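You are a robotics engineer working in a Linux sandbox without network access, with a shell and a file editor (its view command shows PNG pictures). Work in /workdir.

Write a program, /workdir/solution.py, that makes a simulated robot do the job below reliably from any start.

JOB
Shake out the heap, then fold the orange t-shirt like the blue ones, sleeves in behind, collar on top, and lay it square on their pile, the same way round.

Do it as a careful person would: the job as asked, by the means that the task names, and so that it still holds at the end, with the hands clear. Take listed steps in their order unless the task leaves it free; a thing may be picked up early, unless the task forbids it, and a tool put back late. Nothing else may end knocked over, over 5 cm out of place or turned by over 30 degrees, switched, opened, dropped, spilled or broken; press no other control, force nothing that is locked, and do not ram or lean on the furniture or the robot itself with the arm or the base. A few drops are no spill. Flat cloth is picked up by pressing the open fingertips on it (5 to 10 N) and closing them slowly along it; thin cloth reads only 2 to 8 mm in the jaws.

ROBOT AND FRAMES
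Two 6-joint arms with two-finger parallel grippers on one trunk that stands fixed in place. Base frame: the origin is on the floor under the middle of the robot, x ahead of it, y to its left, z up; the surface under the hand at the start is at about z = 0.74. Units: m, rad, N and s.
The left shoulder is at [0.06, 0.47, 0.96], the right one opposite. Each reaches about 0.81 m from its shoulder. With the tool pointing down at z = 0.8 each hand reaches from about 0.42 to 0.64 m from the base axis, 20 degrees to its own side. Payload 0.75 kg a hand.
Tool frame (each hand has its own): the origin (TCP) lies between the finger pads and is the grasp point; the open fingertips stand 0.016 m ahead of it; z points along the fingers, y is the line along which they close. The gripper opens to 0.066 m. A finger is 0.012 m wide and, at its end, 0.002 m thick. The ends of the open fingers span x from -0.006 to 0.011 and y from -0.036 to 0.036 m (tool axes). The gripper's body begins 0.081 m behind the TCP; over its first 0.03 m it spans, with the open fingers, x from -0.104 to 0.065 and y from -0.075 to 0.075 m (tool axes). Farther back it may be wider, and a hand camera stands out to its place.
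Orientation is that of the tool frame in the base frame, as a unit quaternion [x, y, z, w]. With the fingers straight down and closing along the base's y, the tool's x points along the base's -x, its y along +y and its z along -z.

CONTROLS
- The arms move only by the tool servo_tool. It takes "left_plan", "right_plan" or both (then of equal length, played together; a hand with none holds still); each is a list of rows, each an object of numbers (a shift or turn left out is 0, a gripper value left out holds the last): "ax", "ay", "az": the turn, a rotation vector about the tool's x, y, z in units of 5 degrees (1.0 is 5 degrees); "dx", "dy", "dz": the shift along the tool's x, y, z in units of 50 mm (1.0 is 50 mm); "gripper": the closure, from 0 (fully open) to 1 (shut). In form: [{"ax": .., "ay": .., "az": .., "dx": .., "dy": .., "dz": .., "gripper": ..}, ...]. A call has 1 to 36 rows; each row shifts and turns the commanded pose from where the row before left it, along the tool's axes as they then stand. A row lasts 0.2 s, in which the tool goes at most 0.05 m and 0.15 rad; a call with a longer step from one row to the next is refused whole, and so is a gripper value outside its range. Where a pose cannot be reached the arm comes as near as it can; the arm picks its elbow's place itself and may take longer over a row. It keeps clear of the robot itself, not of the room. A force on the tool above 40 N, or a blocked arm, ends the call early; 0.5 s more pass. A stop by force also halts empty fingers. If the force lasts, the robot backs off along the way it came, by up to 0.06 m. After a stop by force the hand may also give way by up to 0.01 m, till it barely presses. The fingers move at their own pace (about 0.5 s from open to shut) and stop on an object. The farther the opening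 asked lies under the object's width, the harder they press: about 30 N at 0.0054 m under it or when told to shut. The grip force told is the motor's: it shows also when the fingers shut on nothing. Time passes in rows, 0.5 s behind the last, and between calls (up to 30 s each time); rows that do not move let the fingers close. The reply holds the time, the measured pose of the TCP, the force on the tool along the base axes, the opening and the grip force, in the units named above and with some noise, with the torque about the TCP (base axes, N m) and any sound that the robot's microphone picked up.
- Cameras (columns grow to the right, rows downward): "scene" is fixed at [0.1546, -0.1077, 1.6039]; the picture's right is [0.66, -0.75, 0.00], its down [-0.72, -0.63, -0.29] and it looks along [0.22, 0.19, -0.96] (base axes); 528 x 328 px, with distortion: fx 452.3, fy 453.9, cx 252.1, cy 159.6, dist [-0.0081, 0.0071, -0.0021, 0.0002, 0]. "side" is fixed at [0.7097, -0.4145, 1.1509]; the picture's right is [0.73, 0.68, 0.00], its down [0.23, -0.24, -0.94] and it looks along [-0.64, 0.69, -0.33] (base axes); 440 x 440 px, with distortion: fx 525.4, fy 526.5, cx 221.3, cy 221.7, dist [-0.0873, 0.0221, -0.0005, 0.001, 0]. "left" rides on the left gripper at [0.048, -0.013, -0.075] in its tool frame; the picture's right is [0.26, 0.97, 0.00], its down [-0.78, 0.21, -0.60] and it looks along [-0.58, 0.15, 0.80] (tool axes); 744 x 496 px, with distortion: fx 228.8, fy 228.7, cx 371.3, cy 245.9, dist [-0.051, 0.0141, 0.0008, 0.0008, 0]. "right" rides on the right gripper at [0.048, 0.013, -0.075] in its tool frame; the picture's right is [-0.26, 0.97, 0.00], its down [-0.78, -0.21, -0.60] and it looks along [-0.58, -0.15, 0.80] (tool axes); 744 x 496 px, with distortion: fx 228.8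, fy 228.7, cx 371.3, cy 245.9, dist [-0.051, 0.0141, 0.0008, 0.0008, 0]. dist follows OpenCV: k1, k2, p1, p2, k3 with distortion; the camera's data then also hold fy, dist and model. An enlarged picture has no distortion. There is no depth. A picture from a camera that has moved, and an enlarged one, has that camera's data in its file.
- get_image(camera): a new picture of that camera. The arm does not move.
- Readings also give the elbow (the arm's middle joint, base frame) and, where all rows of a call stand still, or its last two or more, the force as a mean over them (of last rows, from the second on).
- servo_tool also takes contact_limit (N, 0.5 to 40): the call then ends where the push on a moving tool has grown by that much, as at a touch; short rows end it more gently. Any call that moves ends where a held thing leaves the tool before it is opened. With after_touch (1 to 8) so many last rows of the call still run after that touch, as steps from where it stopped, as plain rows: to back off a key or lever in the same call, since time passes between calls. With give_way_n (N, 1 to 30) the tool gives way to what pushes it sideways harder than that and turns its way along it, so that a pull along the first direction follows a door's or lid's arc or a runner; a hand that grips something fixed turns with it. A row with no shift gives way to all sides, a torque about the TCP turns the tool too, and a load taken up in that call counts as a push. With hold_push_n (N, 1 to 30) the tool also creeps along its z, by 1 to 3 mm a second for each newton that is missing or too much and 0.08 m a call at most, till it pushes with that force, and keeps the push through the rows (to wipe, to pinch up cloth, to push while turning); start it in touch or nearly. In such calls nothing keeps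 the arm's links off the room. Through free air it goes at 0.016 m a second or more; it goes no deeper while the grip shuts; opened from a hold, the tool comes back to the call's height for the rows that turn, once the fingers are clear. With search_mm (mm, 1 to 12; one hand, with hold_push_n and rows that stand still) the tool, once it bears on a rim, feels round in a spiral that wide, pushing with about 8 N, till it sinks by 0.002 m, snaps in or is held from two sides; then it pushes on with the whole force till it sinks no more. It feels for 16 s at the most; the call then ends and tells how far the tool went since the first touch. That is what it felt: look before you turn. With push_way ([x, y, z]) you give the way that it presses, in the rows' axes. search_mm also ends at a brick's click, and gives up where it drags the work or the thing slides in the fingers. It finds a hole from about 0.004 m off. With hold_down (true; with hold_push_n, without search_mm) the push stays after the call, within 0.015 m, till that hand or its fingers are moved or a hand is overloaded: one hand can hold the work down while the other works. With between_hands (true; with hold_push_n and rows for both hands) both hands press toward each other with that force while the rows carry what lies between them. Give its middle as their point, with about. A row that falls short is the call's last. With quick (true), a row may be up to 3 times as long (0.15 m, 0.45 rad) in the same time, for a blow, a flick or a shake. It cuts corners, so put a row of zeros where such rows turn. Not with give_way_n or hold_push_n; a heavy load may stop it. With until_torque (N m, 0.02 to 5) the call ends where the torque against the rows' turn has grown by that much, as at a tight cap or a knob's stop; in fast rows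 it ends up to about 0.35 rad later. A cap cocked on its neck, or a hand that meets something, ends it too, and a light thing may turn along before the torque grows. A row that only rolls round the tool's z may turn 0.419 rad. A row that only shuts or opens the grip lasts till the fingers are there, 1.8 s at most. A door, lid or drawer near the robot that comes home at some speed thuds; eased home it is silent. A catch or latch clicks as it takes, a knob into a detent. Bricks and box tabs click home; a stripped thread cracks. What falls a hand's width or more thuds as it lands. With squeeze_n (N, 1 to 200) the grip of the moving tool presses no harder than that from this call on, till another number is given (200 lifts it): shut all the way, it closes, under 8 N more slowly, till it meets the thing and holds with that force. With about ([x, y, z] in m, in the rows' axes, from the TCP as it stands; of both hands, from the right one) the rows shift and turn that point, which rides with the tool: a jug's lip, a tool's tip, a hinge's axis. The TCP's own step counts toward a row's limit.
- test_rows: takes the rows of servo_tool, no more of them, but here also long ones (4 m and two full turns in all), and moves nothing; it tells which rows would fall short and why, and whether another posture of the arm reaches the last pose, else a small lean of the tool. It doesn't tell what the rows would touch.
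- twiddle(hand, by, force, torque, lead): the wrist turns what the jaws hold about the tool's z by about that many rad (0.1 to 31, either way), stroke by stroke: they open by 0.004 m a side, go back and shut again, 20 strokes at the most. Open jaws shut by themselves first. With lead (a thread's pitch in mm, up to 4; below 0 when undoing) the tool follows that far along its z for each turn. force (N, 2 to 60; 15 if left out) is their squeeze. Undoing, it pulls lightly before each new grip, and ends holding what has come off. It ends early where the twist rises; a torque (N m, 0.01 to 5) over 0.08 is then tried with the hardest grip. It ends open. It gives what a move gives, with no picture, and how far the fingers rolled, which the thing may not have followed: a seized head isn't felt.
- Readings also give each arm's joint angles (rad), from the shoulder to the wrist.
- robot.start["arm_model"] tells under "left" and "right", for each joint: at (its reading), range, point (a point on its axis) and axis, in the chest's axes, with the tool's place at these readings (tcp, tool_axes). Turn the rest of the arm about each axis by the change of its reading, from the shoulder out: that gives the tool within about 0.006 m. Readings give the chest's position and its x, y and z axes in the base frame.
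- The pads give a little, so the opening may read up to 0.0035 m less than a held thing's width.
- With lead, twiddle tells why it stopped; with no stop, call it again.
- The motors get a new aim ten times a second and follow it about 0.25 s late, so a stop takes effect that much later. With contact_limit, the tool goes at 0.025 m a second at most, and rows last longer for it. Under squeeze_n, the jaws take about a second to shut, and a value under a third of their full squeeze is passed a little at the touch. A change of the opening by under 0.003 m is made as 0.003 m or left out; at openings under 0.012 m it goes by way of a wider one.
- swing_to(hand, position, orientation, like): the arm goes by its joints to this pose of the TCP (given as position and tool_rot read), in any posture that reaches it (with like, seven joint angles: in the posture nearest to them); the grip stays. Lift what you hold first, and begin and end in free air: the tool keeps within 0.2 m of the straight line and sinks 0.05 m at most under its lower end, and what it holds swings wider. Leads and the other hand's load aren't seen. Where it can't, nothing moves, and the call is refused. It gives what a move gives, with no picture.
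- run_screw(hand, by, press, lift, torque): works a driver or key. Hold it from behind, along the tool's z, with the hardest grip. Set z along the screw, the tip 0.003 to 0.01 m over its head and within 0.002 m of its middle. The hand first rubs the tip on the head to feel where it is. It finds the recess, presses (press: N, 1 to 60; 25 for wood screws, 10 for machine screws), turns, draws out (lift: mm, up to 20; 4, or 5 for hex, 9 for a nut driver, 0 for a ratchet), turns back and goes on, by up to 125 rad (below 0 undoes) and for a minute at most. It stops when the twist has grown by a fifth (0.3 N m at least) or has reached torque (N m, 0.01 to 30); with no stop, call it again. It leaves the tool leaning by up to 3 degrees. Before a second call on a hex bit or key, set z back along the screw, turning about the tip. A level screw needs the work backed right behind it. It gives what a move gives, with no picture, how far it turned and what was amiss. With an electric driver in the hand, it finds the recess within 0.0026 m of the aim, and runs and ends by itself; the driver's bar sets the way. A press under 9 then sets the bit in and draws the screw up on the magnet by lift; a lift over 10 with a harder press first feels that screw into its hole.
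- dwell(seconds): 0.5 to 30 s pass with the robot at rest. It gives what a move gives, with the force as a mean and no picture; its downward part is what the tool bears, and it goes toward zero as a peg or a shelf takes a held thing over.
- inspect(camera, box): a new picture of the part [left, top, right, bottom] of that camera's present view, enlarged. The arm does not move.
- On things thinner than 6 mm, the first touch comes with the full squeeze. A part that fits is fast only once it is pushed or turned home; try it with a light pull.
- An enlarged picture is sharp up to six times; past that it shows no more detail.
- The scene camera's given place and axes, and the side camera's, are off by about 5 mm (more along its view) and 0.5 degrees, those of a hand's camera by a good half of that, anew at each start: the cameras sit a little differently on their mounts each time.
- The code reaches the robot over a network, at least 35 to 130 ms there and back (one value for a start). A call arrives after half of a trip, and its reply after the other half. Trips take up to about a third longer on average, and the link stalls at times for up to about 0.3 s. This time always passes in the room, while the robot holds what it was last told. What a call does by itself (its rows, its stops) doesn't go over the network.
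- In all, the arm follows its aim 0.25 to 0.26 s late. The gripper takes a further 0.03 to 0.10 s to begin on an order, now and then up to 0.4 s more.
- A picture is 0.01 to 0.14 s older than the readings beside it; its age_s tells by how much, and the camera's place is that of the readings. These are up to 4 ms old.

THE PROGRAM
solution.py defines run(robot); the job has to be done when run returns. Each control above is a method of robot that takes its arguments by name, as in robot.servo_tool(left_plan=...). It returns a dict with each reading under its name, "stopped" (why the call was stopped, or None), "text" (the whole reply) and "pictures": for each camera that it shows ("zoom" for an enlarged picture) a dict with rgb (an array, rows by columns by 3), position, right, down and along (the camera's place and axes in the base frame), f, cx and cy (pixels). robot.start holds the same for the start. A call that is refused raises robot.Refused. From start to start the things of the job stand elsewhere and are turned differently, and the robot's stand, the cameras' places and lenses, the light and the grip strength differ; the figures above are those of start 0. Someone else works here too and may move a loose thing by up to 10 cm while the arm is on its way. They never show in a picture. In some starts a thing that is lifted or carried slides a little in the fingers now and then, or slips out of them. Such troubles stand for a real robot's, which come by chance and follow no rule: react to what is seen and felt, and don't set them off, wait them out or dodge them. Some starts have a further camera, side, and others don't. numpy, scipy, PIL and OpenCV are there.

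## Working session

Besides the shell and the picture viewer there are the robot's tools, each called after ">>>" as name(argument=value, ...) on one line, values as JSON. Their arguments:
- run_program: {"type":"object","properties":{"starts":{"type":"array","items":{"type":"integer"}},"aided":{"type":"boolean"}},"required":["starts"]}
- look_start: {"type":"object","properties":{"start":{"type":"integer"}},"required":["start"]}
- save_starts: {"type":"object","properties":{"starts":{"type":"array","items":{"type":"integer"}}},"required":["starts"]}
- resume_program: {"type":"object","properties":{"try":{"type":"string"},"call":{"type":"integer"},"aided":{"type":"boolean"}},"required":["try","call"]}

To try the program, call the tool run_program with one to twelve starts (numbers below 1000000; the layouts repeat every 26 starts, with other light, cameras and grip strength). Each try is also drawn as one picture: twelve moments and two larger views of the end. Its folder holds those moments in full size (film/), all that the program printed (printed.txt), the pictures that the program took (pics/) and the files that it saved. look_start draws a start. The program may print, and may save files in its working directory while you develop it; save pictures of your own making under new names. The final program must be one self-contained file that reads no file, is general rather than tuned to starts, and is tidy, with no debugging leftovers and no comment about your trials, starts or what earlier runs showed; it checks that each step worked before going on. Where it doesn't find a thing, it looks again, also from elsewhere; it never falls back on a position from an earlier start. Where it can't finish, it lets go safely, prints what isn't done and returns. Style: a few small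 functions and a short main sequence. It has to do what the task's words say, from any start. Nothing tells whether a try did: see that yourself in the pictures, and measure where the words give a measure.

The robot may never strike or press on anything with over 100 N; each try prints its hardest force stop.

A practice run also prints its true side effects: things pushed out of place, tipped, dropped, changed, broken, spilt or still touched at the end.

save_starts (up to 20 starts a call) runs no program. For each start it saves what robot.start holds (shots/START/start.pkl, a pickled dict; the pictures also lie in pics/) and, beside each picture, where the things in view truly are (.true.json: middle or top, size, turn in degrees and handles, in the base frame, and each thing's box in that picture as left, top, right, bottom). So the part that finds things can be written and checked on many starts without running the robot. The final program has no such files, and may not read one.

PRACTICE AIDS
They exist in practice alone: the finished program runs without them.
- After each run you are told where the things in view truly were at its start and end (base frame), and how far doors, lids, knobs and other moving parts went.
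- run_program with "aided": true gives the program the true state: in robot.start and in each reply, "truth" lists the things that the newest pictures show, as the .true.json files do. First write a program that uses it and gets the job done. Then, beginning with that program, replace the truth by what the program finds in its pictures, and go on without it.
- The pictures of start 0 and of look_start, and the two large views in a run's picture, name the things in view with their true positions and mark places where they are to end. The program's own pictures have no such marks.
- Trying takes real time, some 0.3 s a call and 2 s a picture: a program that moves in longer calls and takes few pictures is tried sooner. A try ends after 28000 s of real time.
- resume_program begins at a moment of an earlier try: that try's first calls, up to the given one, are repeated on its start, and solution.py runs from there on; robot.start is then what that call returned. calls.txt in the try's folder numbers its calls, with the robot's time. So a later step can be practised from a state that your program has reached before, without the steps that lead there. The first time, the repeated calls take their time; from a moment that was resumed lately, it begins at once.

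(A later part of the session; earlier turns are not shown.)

```bash
cd /workdir && cat src/c_hands.py src/d_open.py
```

```text
# ---------------------------------------------------------------- working

Grasp = namedtuple("Grasp", "spot out turn")     # a point of the cloth's edge, the way out there, the hand's turn


def look_out(hand):
    """The pose from which a hand's camera overlooks the table without hiding it from the scene camera."""
    turn = leaning(-SIDE[hand] * Y, 0.38) * down(-SIDE[hand] * np.pi / 2)
    return Aim(np.array([0.44, 0.36 * SIDE[hand], 1.15]), turn, 0.0)


def grasp_at(hand, spot, out, most_turn=80, least_lean=0):
    turn, _ = pinching(hand, spot, out, most_turn, least_lean)
    if turn is None:
        raise Trouble(f"the {hand} hand cannot get at {np.round(spot, 2)}")
    return Grasp(np.array(spot), unit(out), turn)


def from_aside(inward, tilt):
    """Fingers tilted from straight down toward a level way, one above the other, with the camera on the robot's side."""
    return leaning(inward, np.radians(tilt)) * down((heading(inward) % np.pi) - np.pi / 2)


def lower_tip(turn, closure):
    """From the tool point to the end of the lower finger."""
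    jaws = turn.apply(Y)
    return TIPS * turn.apply(Z) - np.sign(jaws[2]) * (HALF_JAW * (1 - closure) + 0.001) * jaws


class Worker:
    """The robot's skills: looking at the table, taking cloth and letting it go."""

    def __init__(self, robot):
        self.robot = robot
        self.arms = Arms(robot)
        self.move = self.arms.move
        self.camera_turn = {hand: np.zeros(3) for hand in HANDS}
        self.near_edge = None

    def view(self, camera):
        return View(self.robot.get_image(camera=camera)["pictures"][camera])

    def retire(self, hands=HANDS):
        """Take these hands up and aside."""
        away = [hand for hand in hands if np.linalg.norm(self.arms.aim[hand].place - look_out(hand).place) > 0.005]
        if away:
            lift = {hand: Aim(at(self.arms.aim[hand].place, max(0.16, self.arms.aim[hand].place[2] - TABLE))) for hand in away}
            self.move(lift, {hand: look_out(hand) for hand in away}, step=0.09, quick=True)

    def rise(self, hands, height):
        self.move({hand: Aim(self.arms.aim[hand].place + height * Z) for hand in hands})

    def glance(self):
        return Chart([self.view("scene")])

    def survey(self, hands=HANDS, height=0.004):
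        """A chart of the table; the hands' cameras add what the scene camera misses of the cloth."""
        self.retire(hands)
        views = [self.view("scene")]
        chart = Chart(views)
        for hand in sorted(hands, key=lambda hand: -SIDE[hand] * chart.blind_side()):
            if chart.blind_side() or chart.area() < 0.005:
                view = self.view(hand)
                self.camera_turn[hand] = register(view, chart, self.camera_turn[hand])
                views.append(view.turned(self.camera_turn[hand]))
                chart = Chart(views)
        return Chart(views, height)

    def edge_shift(self, hand, grasp):
        """From the expected point of the cloth's edge to where the hand's own camera sees it."""
        out, aside = np.mgrid[-45:46, -30:31] / 1000
        shifts = out[..., None] * grasp.out + aside[..., None] * leftward(grasp.out)
        covered = morph(self.view(hand).read(grasp.spot + shifts, 0.004) == ORANGE, cv2.MORPH_OPEN, 7)
        best = np.unravel_index(np.argmax(np.where(covered, out - 0.7 * np.abs(aside), -1)), out.shape)
        if not covered[best] or out[best] > 0.04:
            raise Trouble("the cloth's edge is not where it was seen")
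        return shifts[best]

    def pinch(self, grasps, inset=0.011, grip=0.4):
        """Press the open fingertips on the cloth's edge and close them along it."""
        place, way = {}, {}
        for hand, grasp in grasps.items():
            way[hand] = grasp.turn.apply(Z)
            slant = np.abs(grasp.turn.apply([X, Y])[:, 2]) @ [0.008, 1.4 * HALF_JAW * (1 - grip)]
            place[hand] = at(grasp.spot - inset * grasp.out, slant) - TIPS * way[hand]
        self.move({hand: Aim(place[hand] - 0.07 * way[hand] + 0.06 * Z, grasps[hand].turn, grip) for hand in grasps},
                  step=0.09, quick=True)
        self.move({hand: Aim(place[hand] - 0.045 * way[hand]) for hand in grasps}, step=0.03)
        for hand, grasp in grasps.items():
            lag = self.lag(hand)
            place[hand] += flat(self.edge_shift(hand, grasp)) - flat(lag) - max(0, lag[2] - 0.005) * Z
        self.move({hand: Aim(place[hand] - 0.04 * way[hand]) for hand in grasps},
                  {hand: Aim(place[hand] - 0.009 * Z) for hand in grasps}, step=0.02)
        for hand in grasps:
            place[hand] += max(0, self.lag(hand)[2] - 0.014) * Z
        try:
            self.move(*[{hand: Aim(place[hand] - (0.009 - 0.001 * i) * Z, None, grip + (1 - grip) * i / 5) for hand in grasps}
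                        for i in range(1, 6)])
        except Trouble:
            self.move({hand: Aim(grip=1.0) for hand in grasps})
        self.check(grasps)

    def lag(self, hand):
        """From the commanded place to the measured one."""
        return self.arms.pose(hand).place - self.arms.aim[hand].place

    def slip_out(self, ways):
        """Open tilted jaws, with the lower finger kept still, and draw them out along these level ways."""
        held = {hand: self.arms.aim[hand] for hand in ways}
        opened = [{hand: Aim(aim.place + lower_tip(aim.turn, 1) - lower_tip(aim.turn, closure), None, closure)
                   for hand, aim in held.items()} for closure in (0.8, 0.6, 0.6)]
        self.move(*opened, {hand: Aim(aim.place + 0.055 * flat(ways[hand])) for hand, aim in opened[-1].items()}, step=0.02)
        self.rise(ways, 0.08)

    def check(self, hands):
        for hand in hands:
            if not self.arms.holds(hand):
                raise Trouble(f"the {hand} hand holds no cloth")

    def let_go(self, hands, grip=0.5):
        """Open the jaws and draw the fingers back."""
        self.move({hand: Aim(grip=grip) for hand in hands})
        self.move({hand: Aim(self.arms.aim[hand].place + 0.05 * Z - 0.04 * self.arms.aim[hand].turn.apply(Z))
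                   for hand in hands}, step=0.03)

    def brush_off(self, ways):
        """Open the jaws and leave along these level ways, which lays the held edge flat."""
        self.move({hand: Aim(grip=0.6) for hand in ways})
        places = {hand: self.arms.aim[hand].place for hand in ways}
        self.move(*[{hand: Aim(places[hand] + ahead * flat(ways[hand]) + height * Z) for hand in ways}
                    for ahead, height in ((0.005, 0.012), (0.03, 0.022), (0.04, 0.08))], step=0.025)

    def release(self):
        """Lower what the hands hold to the table and let go of it."""
        held = [hand for hand in HANDS if self.arms.holds(hand)]
        if any(self.arms.tips(hand)[2] > TABLE + 0.15 or self.arms.tips(hand)[0] < self.near_edge + 0.04 for hand in held):
            self.move(*[{hand: Aim(at([self.near_edge + ahead, 0.12 * SIDE[hand]], height), down(-0.6 * SIDE[hand])) for hand in held}
                        for ahead, height in ((0.1, 0.35), (0.25, 0.5), (0.17, 0.1))])
        low = [hand for hand in HANDS if self.arms.tips(hand)[2] < TABLE + 0.25]
        if low:
            self.let_go(low, 0.0)
        self.retire()

    def slide(self, start, goal, spots):
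        """Press each hand's open fingertips on its spot of the cloth and slide the cloth from one frame to another."""
        shares = np.linspace(0, 1, 10)
        angles = start.angle + shares * (goal.angle - start.angle)
        frames = [Frame(start.origin + share * (goal.origin - start.origin), angle) for share, angle in zip(shares, angles)]
        lags = self.sweep({hand: [frame.point(spot) for frame in frames] for hand, spot in spots.items()}, angles)
        self.move({hand: Aim(self.arms.aim[hand].place - flat(self.lag(hand) - lags[hand])) for hand in spots})
        self.lift_off(spots)

    def sweep(self, points, angles):
        """Press open fingertips on the cloth and move them through these points; gives their lags at the first."""
        turns = {hand: pressing(hand, points[hand], angles) for hand in points}

        def leg(i, height):
            return {hand: tips_at(points[hand][i], height, turns[hand][i])._replace(grip=0.0) for hand in points}
        self.move(leg(0, 0.12), step=0.09, quick=True)
        self.move(leg(0, 0.04), leg(0, -0.004), step=0.025)
        lags = {hand: self.lag(hand) for hand in points}
        self.move(*[leg(i, -0.004) for i in range(1, len(angles))], step=0.025)
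        return lags

    def lift_off(self, hands):
        self.move({hand: Aim(self.arms.pose(hand).place + 0.07 * Z) for hand in hands})

    def stretch(self, widest, step=0.026):
        """Draw the hands apart till the cloth between them is taut; gives their distance then."""
        places = {hand: self.arms.aim[hand].place for hand in HANDS}
        middle, line = sum(places.values()) / 2, places["left"] - places["right"]
        for width in np.arange(np.linalg.norm(line) + step, widest, step):
            self.move({hand: Aim(middle + SIDE[hand] * width / 2 * unit(line)) for hand in HANDS})
            if width - self.arms.gap() > 0.02:
                break
        self.check(HANDS)
        return self.arms.gap()

    def shake(self, hands, depth=0.11):
        top = {hand: Aim(self.arms.aim[hand].place) for hand in hands}
        low = {hand: Aim(top[hand].place - depth * Z) for hand in hands}
        self.move(*[low, low, top, top] * 2, step=0.14, quick=True)
        self.check(hands)


# ---------------------------------------------------------------- opening the shirt

FLANK = Shirt.parts("neck", "shoulder") | Shirt.parts("sleeve", "cuff", "side", side=1)
SPREAD = Shirt.parts("neck", "hem") | Shirt.parts("shoulder", "sleeve", "cuff", "side", side=1)


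def take_tip(worker, hand, *ways):
    """Pinch the cloth's farthest tip in the first of these directions that the hand reaches, or on its own side."""
    for attempt in range(3):
        worker.retire([hand])
        chart = worker.glance()
        tips = [(chart.tip(way), way) for way in (*ways, np.array([0.0, SIDE[hand]]))]
        spot, way = next((tip for tip in tips if pinching(hand, *tip)[1] < 0.8), tips[-1])
        grasp = grasp_at(hand, spot, way)
        try:
            return worker.pinch({hand: grasp}, inset=0.014)
        except Trouble:
            worker.let_go([hand])
    raise Trouble(f"the {hand} hand gets no hold of the shirt")


def hang_out(worker, hand):
    """Lift the cloth clear, shake it and lower it sideways, so that its far corner trails on the table."""
    def place(y, height):
        return at([worker.near_edge + 0.13, y * SIDE[hand]], height)
    outward = place(0, 0) - shoulder(hand)
    worker.rise([hand], 0.1)
    worker.move({hand: Aim(place(0.03, 0.62), leaning(outward, 1.2) * down(heading(outward)))})
    worker.shake([hand])
    worker.move({hand: Aim(place(-0.07, 0.52))}, {hand: Aim(place(0.13, 0.30))},
                {hand: Aim(place(0.27, 0.24), leaning(outward, 0.8) * down(heading(outward) / 2))}, step=0.035)
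    worker.check([hand])


def take_top(worker):
    """Get a sleeve into the left hand if one can be made out, or else whatever lies farthest to the left."""
    chart = worker.survey()
    flanks = [(side, Shirt.parts("neck", "shoulder") | Shirt.parts("sleeve", "cuff", "side", side=side)) for side in (1, -1)]
    found = [(Shirt.find(chart, chosen), side, chosen) for side, chosen in flanks]
    shirt, side, chosen = max(found, key=lambda fit: fit[0].match(chart, fit[2]))
    say('top',side,round(np.degrees(shirt.angle)),shirt.match(chart, chosen))
    if chart.area() < 0.06 or shirt.match(chart, chosen) < 0.5:
        return take_tip(worker, "left")
    ways = [unit(shirt.way([across, 1])) for across in (2 * side, -2 * side, 0)]
    if all(pinching("left", chart.tip(way), way)[1] >= 0.8 for way in ways):
        take_tip(worker, "right", *ways)
        worker.rise(["right"], 0.1)
        worker.move(*[{"right": Aim(at([worker.near_edge + 0.13, y], height), down(0.8))} for y, height in ((-0.1, 0.5), (0.07, 0.05))])
        worker.let_go(["right"])
        worker.retire()
        ways = []
    take_tip(worker, "left", *ways)


def shake_out(worker, _):
    """Let the cloth hang from each hand in turn till they hold far corners, stretch it and lay it down.

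    The right hand keeps its corner.
    """
    def both(x, height):
        middle = worker.near_edge - 0.15
        return {hand: Aim(at([x, middle + SIDE[hand] * width / 2], height), down(-0.6 * SIDE[hand])) for hand in HANDS}
    take_top(worker)
    hang_out(worker, "left")
    take_tip(worker, "right")
    worker.let_go(["left"])
    worker.retire(["left"])
    hang_out(worker, "right")
    take_tip(worker, "left")
    worker.rise(["left"], 0.1)
    width = min(0.40, worker.arms.gap())
    worker.move(both(0.50, 0.44))
    width = worker.stretch(0.58) - 0.01
    worker.move(both(0.64, 0.38), both(0.57, 0.26), both(worker.near_edge + 0.06, 0.04))
    worker.let_go(["left"], 0.3)


def take_flank(worker):
    """Get the far sleeve into the left hand and the hem's corner of the same side into the right."""
    chart = worker.survey([hand for hand in HANDS if not worker.arms.holds(hand)])
    shirt = Shirt.find(chart, FLANK, range(10, 152, 4))
    expect(shirt.match(chart, FLANK) > 0.55, "the shirt has not fallen open", chart, shirt, shirt.match(chart, FLANK))
    up, off, corner = shirt.way(unit([1, 2])), shirt.way(unit([1, -1])), shirt.point(HALF_OUTLINE[1])
    grasps = {"left": grasp_at("left", chart.edge(shirt.point([0.20, 0.347]), up, 0.04), up, 50)}
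    if worker.arms.holds("right"):
        say('corner', shirt.local(worker.arms.tips("right")[:2]).round(3))
        if np.linalg.norm(worker.arms.tips("right")[:2] - corner) > 0.075:
            raise Trouble("the right hand has not got the hem's corner")
    else:
        grasps["right"] = grasp_at("right", chart.tip(off, corner), off)
    worker.pinch(grasps)
    worker.rise(HANDS, 0.08)


def spread(worker):
    """Shake the shirt by its flank and lay it across the table toward the robot; the hands keep their hold."""
    bed = Frame([max(0.49, worker.near_edge + 0.215), -0.225], np.radians(100))

    def both(across, height, hanging=1.0):
        lead = {"left": 0.048, "right": 0.0}
        return {hand: Aim(at(bed.point([across - lead[hand] * (1 - hanging), 0.175 + SIDE[hand] * width / 2]),
                             height + lead[hand] * hanging), down(bed.angle - np.pi / 2 - 0.3 * SIDE[hand])) for hand in HANDS}
    width = 0.28
    worker.move(both(0.0, 0.45))
    width = worker.stretch(0.42) - 0.02
    worker.move(both(0.0, 0.45))
    worker.shake(HANDS, 0.05)
    far = min(0.26, 0.745 - bed.origin[0])
    worker.move(both(far, 0.41), both(far - 0.01, 0.36), both(far - 0.12, 0.22), both(0.0, 0.10, 0.5), both(-0.08, 0.045, 0),
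                both(-0.14, 0.025, 0), step=0.04)
    worker.check(HANDS)


def lay_flat(worker, _):
    """Spread the shirt on its face with its collar to the left, and fold its near side in."""
    take_flank(worker)
    spread(worker)
    chart = worker.glance()
    shirt = Shirt.find(chart, SPREAD, range(96, 110, 4))
    say('spread',shirt.origin.round(3),round(np.degrees(shirt.angle)),round(shirt.match(chart,SPREAD),2),chart.shows_print()); note(chart,shirt)
    snap('spread',shirt); say('  tips',[worker.arms.tips(h).round(3) for h in HANDS],[shirt.local(worker.arms.tips(h)[:2]).round(3) for h in HANDS],shirt.match(chart, SPREAD, 0.025))
    if chart.shows_print() or shirt.match(chart, SPREAD, 0.025) < 0.55:
        raise Trouble("the shirt does not lie flat on its face")
    fold_near_side(worker, shirt)
    return shirt
```

```bash
cd /workdir && cat src/e_fold.py src/f_stack.py dev/hooks.py dev/p1.py dev/p2.py dev/r4.py
```

```text
# ---------------------------------------------------------------- folding

STRIP = 0.162                # width after the sides are folded in; the last fold widens it a little
HOLD = 0.055                 # from the collar's top to where the hands take the strip


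def turn_over(worker, ends, yaws):
    """Carry the held edge in an arc to these points, turning each hand by its yaw."""
    starts = {hand: worker.arms.tips(hand)[:2] for hand in HANDS}
    turns = {hand: worker.arms.aim[hand].turn for hand in HANDS}
    legs = []
    for share in np.linspace(0, 1, 9)[1:]:
        legs.append({})
        for hand in HANDS:
            way = ends[hand] - starts[hand]
            height = 0.45 * np.linalg.norm(way) * np.sin(np.pi * share) + 0.016 * share
            turn = leaning(-way, 0.3 * share) * yawing(yaws[hand] * share) * turns[hand]
            legs[-1][hand] = tips_at(starts[hand] + way * (1 - np.cos(np.pi * share)) / 2, height, turn)
    worker.move(*legs)
    worker.check(HANDS)


def fold_near_side(worker, shirt):
    """Turn the flank that the hands hold over onto the back."""
    ends = {hand: shirt.point([held - STRIP, shirt.local(worker.arms.tips(hand)[:2])[1]])
            for hand, held in (("left", 0.178), ("right", 0.128))}
    turn_over(worker, ends, {"left": 0, "right": 0})
    worker.brush_off({hand: shirt.across for hand in HANDS})


def near_crease(chart, shirt):
    """The near side's outline as a line, across against along, and how far it strays from that line."""
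    across, along = shirt.local(chart.outline).T
    chosen = (across < -0.04) & (along > 0.03) & (along < 0.36)
    if chosen.sum() < 30:
        raise Trouble("the shirt's near side is not in sight")
    line = np.poly1d(np.polyfit(along[chosen], across[chosen], 1))
    return line, np.abs(across - line(along))[chosen].max()


def skew(turn, way):
    """The yaw that would make the jaws close along this way."""
    return (heading(way) - heading(turn.apply(Y)) + np.pi / 2) % np.pi - np.pi / 2


def smooth_out(worker, shirt):
    """Press on the far shoulder and the hem and draw the hands apart, which pulls the wrinkles out."""
    shirt = Shirt.find(worker.survey(), SPREAD, range(88, 120, 4)); snap('near',shirt)
    spots = {"left": shirt.point([0.075, 0.355]), "right": shirt.point([0.095, 0.05])}
    worker.sweep({hand: [spots[hand] + SIDE[hand] * way * shirt.along for way in (0, 0.012, 0.024)] for hand in HANDS}, np.zeros(3))
    worker.lift_off(HANDS)
    return shirt


def fold_far_side(worker, shirt):
    """Take the other sleeve and hem corner and turn them over onto the back."""
    chart = worker.survey()
    shirt = Shirt.find(chart, SPREAD, range(88, 120, 4)); snap('smooth',shirt); truth(shirt)
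    crease, stray = near_crease(chart, shirt)
    fits = [shirt.match(chart, Shirt.parts(*names, side=1)) for names in (["hem"], ["side"], ["shoulder", "sleeve", "cuff"])]
    expect(not chart.shows_print() and min(fits) > 0.5, "the shirt does not lie flat on its face", chart, shirt, shirt.match(chart, SPREAD), fits)
    expect(stray < 0.018 and np.abs(crease([0.03, 0.36]) + STRIP / 2).max() < 0.025, "the near side is not folded straight", stray, crease([0.03, 0.36]))
    up = shirt.way(unit([2, 1]))
    grasps = {"left": grasp_at("left", chart.tip(up, shirt.point(HALF_OUTLINE[4])), up, 50),
              "right": grasp_at("right", chart.edge(shirt.point([0.152, 0.018]), shirt.across, 0.04), shirt.across, 50)}
    worker.pinch(grasps)
    crease = near_crease(worker.glance(), shirt)[0]
    say('crease after pinch',crease([0.03, 0.36]).round(3))
    ends = {}
    for hand, width in (("left", STRIP + 0.006), ("right", STRIP)):
        across, along = shirt.local(grasps[hand].spot - 0.011 * grasps[hand].out)
        ends[hand] = worker.arms.tips(hand)[:2] + 2 * (crease(along) + width - across) * shirt.across
    turn_over(worker, ends, {hand: 2 * skew(grasps[hand].turn, shirt.across) for hand in HANDS})
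    worker.glance(); snap('held',shirt)
    worker.brush_off({hand: -shirt.across for hand in HANDS})
    return shirt


def find_strip(worker, shirt):
    """The chart and outline of the shirt with both sides folded in."""
    chart = worker.survey()
    strip = Box(GRID[chart.cloth], shirt.angle); snap('strip',strip); truth(strip); profile(chart,strip)
    expect(abs(strip.width - STRIP - 0.008) < 0.028 and abs(strip.length - LENGTH) < 0.03 and strip.fill > 0.83
           and not chart.shows_print(), "the sides are not folded in neatly", box(strip))
    return chart, strip


def turn_strip(worker, shirt):
    """Slide the strip round so that its collar points at the robot."""
    strip = find_strip(worker, shirt)[1]
    goal = Frame([max(0.45, worker.near_edge + 0.22), -0.05], np.pi)
    worker.slide(strip, goal, {"left": [0, 0.12], "right": [0, -0.12]})
    return goal


def fold_across(worker, shirt):
    """Take the strip by both sides at its shoulders and turn the collar's half over onto the hem's."""
    chart, strip = find_strip(worker, shirt)
    grasps = {}
    for hand in HANDS:
        out = SIDE[hand] * strip.across
        spot = chart.edge(strip.point([SIDE[hand] * strip.width / 2, strip.length / 2 - HOLD]), out)
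        grasps[hand] = Grasp(spot, out, from_aside(-out, 10))
    worker.pinch(grasps, inset=0.015, grip=0.25)
    middle = sum(worker.arms.aim[hand].place[:2] for hand in HANDS) / 2

    def leg(ahead, height, roll, tilt=70, swing=0.0):
        return {hand: Aim(at(middle - ahead * strip.along + width / 2 * grasps[hand].out, height),
                          yawing(swing * SIDE[hand]) * from_aside(-grasps[hand].out, tilt) * yawing(-SIDE[hand] * np.radians(roll)))
                for hand in HANDS}
    back = BEAM + 0.09 - middle[0]
    width = worker.arms.gap() + 0.048
    say('gap',width)
    worker.move(leg(back / 2, 0.06, 5, 45), leg(back, 0.09, 40), leg(back + 0.03, 0.11, 80), leg(back + 0.10, 0.115, 115), leg(back + 0.19, 0.11, 135), step=0.03)
    worker.check(HANDS)
    hem = worker.glance().edge(strip.point([0, 0.08 - strip.length / 2]), -strip.along, 0.12)
    span = (middle - hem) @ strip.along + 0.055 - HOLD
    say('span',span,'hem',hem); snap('half',strip)
    worker.move(leg(span - 0.05, 0.09, 145, 66, 0.1), leg(span - 0.01, 0.055, 145, 60, 0.15), leg(span, 0.03, 145, 52, 0.15), step=0.03)
    worker.check(HANDS)
    worker.slip_out({hand: grasp.out for hand, grasp in grasps.items()})
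    return Frame(strip.origin, strip.angle - np.pi)


# ---------------------------------------------------------------- stacking

DIAGONAL = np.array([0.63, -0.777])      # the way in which a shirt drawn by its corner keeps square
PILE = 0.05                  # height of the pile


def look_down_on(worker, xy, lean, distance):
    """The right hand's view of a point, with its fingers leaned to the left by this angle; gives view and pose."""
    turn = leaning(Y, lean) * down(0)
    place = at(xy, 0.02) - turn.apply(distance * unit([-0.2, 0, 1]) + [0.033, 0.013, 0])
    worker.move({"right": Aim(place, turn, 0.0)}, step=0.09, quick=True)
    worker.move({"right": Aim()})
    return worker.view("right"), worker.arms.pose("right")


def find_pile(worker):
    """The outline of the folded shirts, with its length running toward their collars."""
    worker.retire()
    rough = Chart([look_down_on(worker, (0.45, -0.45), 0, 0.36)[0], worker.view("scene")], 0.03)
    blue = biggest(rough.labels == BLUE)
    if blue.sum() * CELL ** 2 < 0.01:
        raise Trouble("the pile is not in sight")
    looks = [look_down_on(worker, GRID[blue].mean(0), lean, 0.33) for lean in (0.44, -0.44, 0)]
    views, board = true_views("right", *zip(*looks[::-1]))
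    pile = Box(GRID[biggest(views[0].read(GRID, 0.03) == BLUE)], 0)
    pile.look = GRID[blue].mean(0), views[0]
    top(views[0],pile,0.04); say('BOARD',board.origin.round(3),np.degrees(board.angle).round(1))
    return pile


def find_packet(worker, shirt):
    """The chart and outline of the folded shirt."""
    chart = worker.survey(height=0.012)
    packet = Box(GRID[chart.cloth], shirt.angle); snap('packet',packet); truth(packet)
    expect(abs(packet.width - 0.189) < 0.05 and abs(packet.length - 0.229) < 0.04 and packet.fill > 0.8
           and chart.shows_print(), "the shirt is not folded neatly", box(packet))
    return chart, packet


def bring_near(worker, packet, pile):
    """Slide the folded shirt to beyond the pile's far left corner; gives the grasp of its rear right corner."""
    corner = pile.point([-0.135, 0.175])
    goal = Frame(corner + pile.way([-packet.width, packet.length]) / 2, pile.angle)
    worker.slide(packet, goal, {"right": [0.03, -0.045]})
    out = goal.way(unit([1, -1]))
    chart = Chart([look_down_on(worker, corner + [0.03, 0.05], 0.3, 0.28)[0]], 0.012); snap('moved',goal)
    return Grasp(chart.tip(out, corner), out, leaning(-out, np.radians(12)) * down(heading(out) + np.pi / 2))


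def draw_over(worker, packet, pile, grasp):
    """Draw the shirt by its corner, along its diagonal, up over the pile's corner and onto the pile."""
    end = pile.point([packet.width / 2 - 0.012, 0.040 - packet.length / 2])
    way = pile.way(DIAGONAL)
    turn = leaning(-way, np.radians(20)) * down(heading(way) + np.pi / 2)

    def leg(before, height):
        return {"right": tips_at(end - before * way, height, turn)}
    first = (end - worker.arms.tips("right")[:2]) @ way
    say('first',first,'aside',(end - worker.arms.tips("right")[:2]) @ leftward(way))
    worker.rise(["right"], 0.04)
    watch(worker,pile.point([-0.1,0.1])); mid=pile.point([-0.08,0.1]); peek(worker,mid)
    worker.move(leg(first - 0.03, 0.085), leg(0.25, 0.085), step=0.025); peek(worker,mid)
    worker.move(leg(0.15, 0.08), step=0.025); peek(worker,mid)
    worker.move(leg(0.04, 0.072), step=0.025); peek(worker,mid)
    end -= worker.lag("right")[:2]
    worker.move(leg(0, 0.066), step=0.02)
    worker.check(["right"])
    worker.move({"right": Aim(grip=0.5)})
    worker.move(leg(-0.02, 0.08), leg(-0.03, 0.15), step=0.025)


def stack(worker, shirt):
    """Take the folded shirt by a corner and draw it onto the pile."""
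    packet = find_packet(worker, shirt)[1]
    pile = find_pile(worker)
    say('PILE',box(pile))
    grasp = bring_near(worker, packet, pile)
    worker.pinch({"right": grasp}, inset=0.018, grip=0.25)
    draw_over(worker, packet, pile, grasp)
    return pile


def review(worker, pile):
    """Look at the pile from above."""
    target, before = pile.look
    view = look_down_on(worker, target, 0, 0.33)[0]
    view.axes = before.axes
    packet = Box(GRID[biggest(view.read(GRID, PILE + 0.012) == ORANGE)], pile.angle)
    say('END',box(packet),'off',pile.local(packet.origin).round(3))
    top(view,pile,PILE+0.012)
    look_down_on(worker, pile.origin, 0.9, 0.22)
    worker.retire()
    truth(pile)
    return packet


import time, sys
LOG=open('log.txt','w'); T0=time.time(); COUNT=[0]
def say(*a): print(*a,file=LOG,flush=True)
def _caller():
    f=sys._getframe(2); n=[]
    while f and len(n)<2:
        if f.f_code.co_name not in('move','play','wrapped','<lambda>'): n.append(f.f_code.co_name)
        f=f.f_back
    return '<'.join(n)
_play=Arms.play
def wrapped(s,poses,quick):
    err=''
    try: _play(s,poses,quick)
    except Trouble as e: err='!! '+str(e); raise
    finally:
        r=s.readings; CALLS[0]+=1
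        say(f"{CALLS[0]} [{_caller()}] t={r['time']:.1f}",*[f"{h[0]}:{np.round(r[h+'_position'],3).tolist()} e={np.round((s.pose(h).place-poses[-1][h].place)*1000).astype(int).tolist()} o={r[h+'_opening']*1000:.1f} F={r[h+'_ft_force']}" for h in poses[0]],err)
Arms.play=wrapped; CALLS=[0]; TRUTH={}
def _view(s,camera):
    r=s.robot.get_image(camera=camera); CALLS[0]+=1
    for t in sorted(r.get('truth') or [],key=lambda t:(t.get('centre') or [0,0,0])[2]): TRUTH[t['name']]=t
    return View(r['pictures'][camera])
Worker.view=_view
_survey=Worker.survey
def _sv(s,*a,**k):
    c=_survey(s,*a,**k); note(c); say('  survey: area %.3f print %s blind %d cam'%(c.area(),c.shows_print(),c.blind_side()),{h:np.round(np.degrees(v),1).tolist() for h,v in s.camera_turn.items()},'real %.0f'%(time.time()-T0)); return c
Worker.survey=_sv
def note(c,shirt=None,marks=()):
    cv2.imwrite('chart_%03d.png'%CALLS[0],draw_chart(c,shirt,marks))
_es=Worker.edge_shift
def _e(s,h,g):
    v=_es(s,h,g); say('  edge shift',h,round(v@g.out*1000),round(v@leftward(g.out)*1000),'spot',np.round(g.spot,3),'lean',round(np.degrees(np.arccos(min(1,-g.turn.apply(Z)[2])))),'off',round(np.degrees(np.arccos(min(1,abs(g.turn.apply(Y)[:2]@g.out)))))); return v
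Worker.edge_shift=_e
np.set_printoptions(suppress=True,linewidth=200)
def begin(robot):
    if 'time' not in robot.start: robot.start.update(robot.servo_tool(left_plan=[{}]))
    return Worker(robot)
_gl=Worker.glance
def _g(s):
    c=_gl(s); note(c); return c
Worker.glance=_g
def box(b): return np.round([*b.origin,np.degrees(b.angle),b.width,b.length,b.fill],3).tolist()
def profile(chart, shirt):
    for side in (1,-1):
        try: say('  profile',side,[round(1000*abs(shirt.local(chart.edge(shirt.point([side*0.1,v]),side*shirt.across,0.2))[0])) for v in np.arange(0.02,0.40,0.04)])
        except Trouble: say('  profile fails')
def expect(fact,complaint,*more):
    if more and isinstance(more[0],Chart): note(more[0],more[1]); more=more[2:]
    say('  ok:' if fact else '  NO:',complaint,*[np.round(m,3) for m in more])
    if not fact: raise Untidy(complaint)
_vi=View.__init__
def _vinit(s,p): _vi(s,p); s.rgb=p['rgb']
View.__init__=_vinit
def top(view,frame,height,name='top'):
    g=np.stack(np.meshgrid(np.arange(-.17,.17,.00075),np.arange(.17,-.17,-.00075)),-1); v=copy.copy(view); out=[]
    for c in (2,1,0):
        v.labels=np.ascontiguousarray(view.rgb[...,c]); out.append(v.read(frame.point(g),height))
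    im=cv2.GaussianBlur(np.dstack(out),(0,0),0.9); P=lambda a,b:(int((a+.17)/.00075),int((.17-b)/.00075))
    cv2.rectangle(im,P(-.0945,.1145),P(.0945,-.1145),(0,255,255),1)
    for d in (-.025,.025): cv2.rectangle(im,P(-.0945-d,.1145+d),P(.0945+d,-.1145-d),(255,255,255),1)
    cv2.imwrite('%s_%03d.png'%(name,CALLS[0]),im)
_ci=Chart.__init__; LAST=[None]
def _cinit(s,views,*a): _ci(s,views,*a); LAST[0]=list(views)
Chart.__init__=_cinit
def snap(tag,frame):
    mid=frame.point([0,0.21]) if isinstance(frame,Shirt) else frame.origin; f=Frame(mid,frame.angle)
    R=0.16 if tag in('packet','moved') else 0.27; k=2*R/360
    g=f.point(np.stack(np.meshgrid(np.arange(360)*k-R,R-np.arange(360)*k),-1)); im=np.zeros((360,360,3),'u1')
    for view in LAST[0]:
        v=copy.copy(view); out=[]
        for c in (2,1,0):
            v.labels=np.maximum(1,cv2.resize(view.rgb[...,c],None,fx=3,fy=3,interpolation=cv2.INTER_CUBIC)); v.lens=view.lens*3+[[0,0,1],[0,0,1],[0,0,0]]; out.append(v.read(g,0.012 if R<0.2 else 0.004))
        hole=im.max(-1)==0; im[hole]=np.dstack(out)[hole]
    P=lambda p:(int((p[0]+R)/k),int((R-p[1])/k))
    if isinstance(frame,Shirt):
        for p in Shirt.POINTS[::2]: cv2.circle(im,P(p-[0,0.21]),0,(255,255,0),-1)
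        for x in(-.087,.087): cv2.line(im,P((x,-.27)),P((x,-.23)),(0,255,255)); cv2.line(im,P((x,.27)),P((x,.22)),(0,255,255))
    elif tag in('packet','moved'): cv2.rectangle(im,P((-.0945,.1145)),P((.0945,-.1145)),(0,255,255),1)
    else: cv2.rectangle(im,P((-.09,.2125)),P((.09,-.2125)),(0,255,255),1)
    cv2.imwrite('snap_%03d_%s.png'%(CALLS[0],tag),im)
def truth(frame):
    t=TRUTH.get('orange t-shirt')
    if t: say('  truth neck',frame.local(np.array(t['neck'][:2])).round(3),'own',[frame.local(np.array(p[:2])).round(3).tolist() for p in t['own_corners']],'top',t['top_z'],'RECT',*[rect(TRUTH[k]) for k in ('orange t-shirt','folded blue t-shirt') if k in TRUTH])
def profile(chart, box):
    for side in (-1,1):
        try: say('  profile',side,[round(1000*abs(box.local(chart.edge(box.point([side*0.08,v]),side*box.across,0.08))[0])) for v in np.arange(-0.18,0.19,0.045)])
        except Trouble: say('  profile fails')
def watch(w,target):
    place=np.array([0.42,-0.02,1.13]); way=unit(at(target,0.03)-place)
    turn=leaning(way,np.arccos(-way[2]))*down(np.pi/2)
    w.move({'left':Aim(place,turn,0.0)},step=0.09,quick=True)
    w.eye=w.view('left')
def peek(w,xy,size=0.26,height=0.04):
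    v=w.eye; s=v.axes@(at(xy,height)-v.place); c=v.lens[:2,2]+s[:2]/s[2]*v.lens[0,0]; r=size/s[2]*v.lens[0,0]
    w.robot.inspect(camera='left',box=[int(np.clip(k,0,m)) for k,m in zip([*(c-r),*(c+r)],(743,495,743,495))]); CALLS[0]+=1

def rect(t):
    if 'corners' not in t: return {k:v for k,v in t.items() if k not in('box','name')}
    return np.round(t['corners'],3)[:,:2].tolist()
STEPS = (shake_out, lay_flat, smooth_out, fold_far_side, turn_strip, fold_across, stack, review)
def steps(w,index,shirt,limit):
    misses=0
    while index<len(STEPS) and w.arms.readings['time']<limit+25*index:
        say('STEP',STEPS[index].__name__,CALLS[0],'t=%.0f'%w.arms.readings['time'])
        try:
            shirt=STEPS[index](w,shirt); index+=1; misses=0
        except Trouble as e:
            say('TROUBLE',e); misses+=1
            if index==7: return
            try: w.release()
            except Trouble as e2: say('TROUBLE2',e2)
            if isinstance(e,Untidy) or misses==3: index=0; misses=0
def run(robot):
    w=begin(robot); w.near_edge=w.survey().near_edge(); say('edge',w.near_edge)
    steps(w,0,Frame([0.4,0],np.pi/2),130)
def run(robot):
    w=begin(robot); w.near_edge=0.245
    steps(w,5,Frame([0.4,0],np.pi),130)
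STRIP=0.175
```

```bash
cd /workdir && ls; ls tries | tail -12; cat eg brief snaps mk; for r in 057 058 059 060; do echo == $r; grep -h -E "pinch<fold_across|gap" tries/${r}*/log.txt | cut -c1-260; done
```

```text
__pycache__
brief
charts
dev
e
ee
ef
eg
m_scene.png
mk
old
pics
runs
shots
show
snaps
solution.py
src
start0
t.png
t1.png
z
zoom
#!/bin/bash
cd /workdir; date; D=$(ls -d runs/* | tail -1); grep -E "${1:-pinch|END|TROUBLE|!!|^gap|^first|neatly|shift|PILE}" $D/log.txt | cut -c1-190; python3 dev/sheet.py 4 330 $(ls $D/snap*.png) $(ls $D/top*.png) $(ls $D/pics/*.png | tail -1)
#!/bin/bash
date; for d in $(ls -d /workdir/runs/$1_*); do echo "== $d"; grep -v '^[0-9]* \[[^!]*$' $d/log.txt | sed -E 's/ F=\[[^]]*\]//g' | cut -c1-${2:-150}; done
#!/usr/bin/env python3
# snaps RUN tags(comma; tag or tag:index) [size] [starts] : one column per start, one row per tag
import sys,glob,cv2,numpy as np
run=sys.argv[1]; tags=sys.argv[2].split(','); S=int(sys.argv[3]) if len(sys.argv)>3 else 300
ds=sorted(glob.glob(f'/workdir/runs/{run}_*'),key=lambda d:int(d.split('start')[-1]))
if len(sys.argv)>4: ds=[d for d in ds if d.split('start')[-1] in sys.argv[4].split(',')]
per=max(1,min(len(ds),2000//S)); rows=[]
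for k in range(0,len(ds),per):
  for tag in tags:
    name,_,i=tag.partition(':'); row=[]
    for d in ds[k:k+per]:
        fs=sorted(glob.glob(d+('/top_*.png' if name=='top' else f'/snap_*_{name}.png')))
        try: f=fs[int(i or -1)]; im=cv2.resize(cv2.imread(f),(S,S),interpolation=cv2.INTER_AREA); cv2.putText(im,d.split('start')[-1]+' '+f.split('/')[-1][4:-4],(2,12),0,.42,(0,255,255))
        except IndexError: im=np.zeros((S,S,3),'u1')
        row.append(im)
    rows.append(np.hstack(row+[row[0]*0]*(per-len(row))))
cv2.imwrite('/workdir/t.png',np.vstack(rows))
#!/bin/bash
cd /workdir; cat src/[a-y]_*.py dev/draw.py dev/hooks.py "$@" > solution.py; python3 -m py_compile solution.py; date
== 057
== 058
== 059
== 060ls: cannot access 'tries': No such file or directory
grep: tries/057*/log.txt: No such file or directory
grep: tries/058*/log.txt: No such file or directory
grep: tries/059*/log.txt: No such file or directory
grep: tries/060*/log.txt: No such file or directory
```

```bash
cd /workdir && for r in 055 056 057 058 059 060; do echo == $r; grep -h -E "pinch<fold_across|gap|shift" runs/${r}*/log.txt | head -8 | cut -c1-230; done
```

```text
== 055
3 [pinch<fold_across] t=134.7 l:[0.309, 0.047, 0.887] e=[-6, 7, -1] o=49.4 F=[-5.1, 7.2, 0.4] r:[0.31, -0.16, 0.899] e=[4, -3, 11] o=49.9 F=[0.8, 0.9, 2.8] 
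4 [pinch<fold_across] t=135.9 l:[0.316, 0.038, 0.808] e=[1, 3, 4] o=49.4 F=[-0.1, -1.1, 3.5] r:[0.313, -0.152, 0.814] e=[6, -1, 10] o=49.9 F=[0.7, 1.2, 3.4] 
  edge shift left 1 spot [0.315 0.034] lean 14 off 14
  edge shift right -10 spot [ 0.307 -0.15 ] lean 14 off 14
7 [pinch<fold_across] t=137.6 l:[0.314, 0.032, 0.762] e=[0, 10, 11] o=51.2 F=[-11.0, 21.6, 25.1] r:[0.306, -0.136, 0.764] e=[5, -7, 19] o=51.5 F=[-11.5, -17.4, 33.0] 
> gap 0.16748355143117785
== 056
== 057
3 [pinch<fold_across] t=135.1 l:[0.311, 0.038, 0.889] e=[-4, 5, -1] o=49.4 F=[-4.9, 7.4, 0.5] r:[0.31, -0.153, 0.901] e=[4, -3, 10] o=49.9 F=[0.1, -0.2, 2.9] 
4 [pinch<fold_across] t=136.2 l:[0.315, 0.032, 0.811] e=[1, 3, 4] o=49.4 F=[-0.1, -1.4, 3.4] r:[0.313, -0.147, 0.816] e=[6, -1, 10] o=49.9 F=[0.7, 1.1, 3.2] 
  edge shift left 1 0 spot [0.315 0.034] lean 10 off 10
  edge shift right -11 0 spot [ 0.307 -0.15 ] lean 10 off 10
7 [pinch<fold_across] t=138.0 l:[0.314, 0.029, 0.761] e=[1, 9, 8] o=50.7 F=[-8.1, 16.1, 16.7] r:[0.306, -0.132, 0.762] e=[4, -6, 14] o=51.2 F=[-8.4, -12.9, 21.2] 
8 [pinch<fold_across] t=140.1 l:[0.315, 0.022, 0.76] e=[2, 2, 3] o=4.7 F=[0.6, 1.2, 3.6] r:[0.308, -0.124, 0.762] e=[6, 1, 9] o=5.7 F=[-3.1, -3.6, 5.3] 
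gap 0.14641629007729978
  edge shift right 7 -4 spot [ 0.602 -0.338] lean 12 off 12
== 058
3 [pinch<fold_across] t=135.0 l:[0.308, 0.039, 0.888] e=[-5, 6, -2] o=49.4 F=[-5.3, 8.2, 0.7] r:[0.311, -0.154, 0.9] e=[4, -4, 9] o=49.9 F=[-0.3, -0.7, 2.7] 
4 [pinch<fold_across] t=136.2 l:[0.312, 0.031, 0.81] e=[0, 2, 4] o=49.4 F=[-0.8, -0.7, 3.3] r:[0.314, -0.147, 0.816] e=[6, -1, 10] o=49.9 F=[0.6, 1.2, 3.2] 
  edge shift left 1 0 spot [0.312 0.033] lean 10 off 10
  edge shift right -11 0 spot [ 0.307 -0.15 ] lean 10 off 10
7 [pinch<fold_across] t=137.9 l:[0.313, 0.029, 0.761] e=[1, 9, 8] o=50.7 F=[-7.8, 15.9, 16.8] r:[0.306, -0.132, 0.762] e=[5, -6, 14] o=51.0 F=[-8.2, -11.7, 21.3] 
8 [pinch<fold_across] t=138.8 l:[0.314, 0.028, 0.759] e=[2, 8, 1] o=29.9 F=[2.3, -2.7, -1.5] r:[0.307, -0.134, 0.761] e=[5, -8, 8] o=34.3 F=[0.4, -0.1, 2.6] !! stopped in row 2 (right hand): the force on the tool passed its limit 
9 [pinch<fold_across] t=139.8 l:[0.315, 0.026, 0.762] e=[1, -2, 3] o=3.4 F=[3.9, -5.2, 1.4] r:[0.307, -0.132, 0.763] e=[0, 2, 1] o=3.9 F=[1.3, 2.4, 2.5] 
gap 0.20568839526103372
== 059
3 [pinch<fold_across] t=135.0 l:[0.308, 0.039, 0.888] e=[-5, 6, -2] o=49.4 F=[-5.3, 8.2, 0.7] r:[0.311, -0.154, 0.9] e=[4, -4, 9] o=49.9 F=[-0.3, -0.7, 2.7] 
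4 [pinch<fold_across] t=136.2 l:[0.312, 0.031, 0.81] e=[0, 2, 4] o=49.4 F=[-0.7, -0.9, 3.3] r:[0.314, -0.147, 0.816] e=[6, -1, 10] o=49.9 F=[0.7, 1.1, 3.2] 
  edge shift left 1 0 spot [0.312 0.033] lean 10 off 10
  edge shift right -11 0 spot [ 0.307 -0.15 ] lean 10 off 10
7 [pinch<fold_across] t=137.9 l:[0.313, 0.029, 0.761] e=[1, 9, 8] o=50.7 F=[-7.9, 16.9, 17.4] r:[0.306, -0.132, 0.762] e=[5, -6, 14] o=51.0 F=[-9.6, -13.1, 23.4] 
8 [pinch<fold_across] t=140.0 l:[0.314, 0.021, 0.761] e=[2, 1, 3] o=3.6 F=[-0.4, -1.1, 4.6] r:[0.308, -0.125, 0.763] e=[6, 1, 9] o=4.2 F=[-0.9, -0.8, 5.9] 
gap 0.1940210258832611
  edge shift right 9 0 spot [ 0.602 -0.338] lean 12 off 12
== 060
3 [pinch<fold_across] t=134.8 l:[0.307, 0.04, 0.89] e=[-5, 7, -1] o=49.4 F=[-5.2, 7.6, 0.3] r:[0.31, -0.154, 0.901] e=[3, -4, 10] o=49.9 F=[-0.5, -0.4, 2.1] 
4 [pinch<fold_across] t=135.9 l:[0.313, 0.032, 0.81] e=[1, 3, 4] o=49.4 F=[-0.1, -1.4, 3.3] r:[0.314, -0.147, 0.816] e=[6, -1, 9] o=49.9 F=[0.7, 1.1, 3.2] 
  edge shift left 1 0 spot [0.312 0.033] lean 10 off 10
  edge shift right -11 0 spot [ 0.307 -0.15 ] lean 10 off 10
7 [pinch<fold_across] t=137.6 l:[0.312, 0.028, 0.761] e=[0, 9, 8] o=50.7 F=[-8.1, 17.0, 18.2] r:[0.307, -0.132, 0.762] e=[5, -6, 14] o=51.0 F=[-7.7, -10.6, 20.5] 
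8 [pinch<fold_across] t=138.4 l:[0.312, 0.029, 0.76] e=[1, 10, 2] o=40.0 F=[0.0, 2.0, 1.6] r:[0.306, -0.135, 0.762] e=[5, -9, 8] o=40.6 F=[-0.2, -2.1, 4.0] !! stopped in row 1 (left hand): the force on the tool passed its limit at
9 [pinch<fold_across] t=139.8 l:[0.312, 0.028, 0.76] e=[0, -1, 0] o=2.6 F=[-0.4, 1.4, 1.5] r:[0.307, -0.132, 0.763] e=[1, 3, 1] o=3.9 F=[-0.2, 0.1, 2.8] 
gap 0.20848305206469625
```

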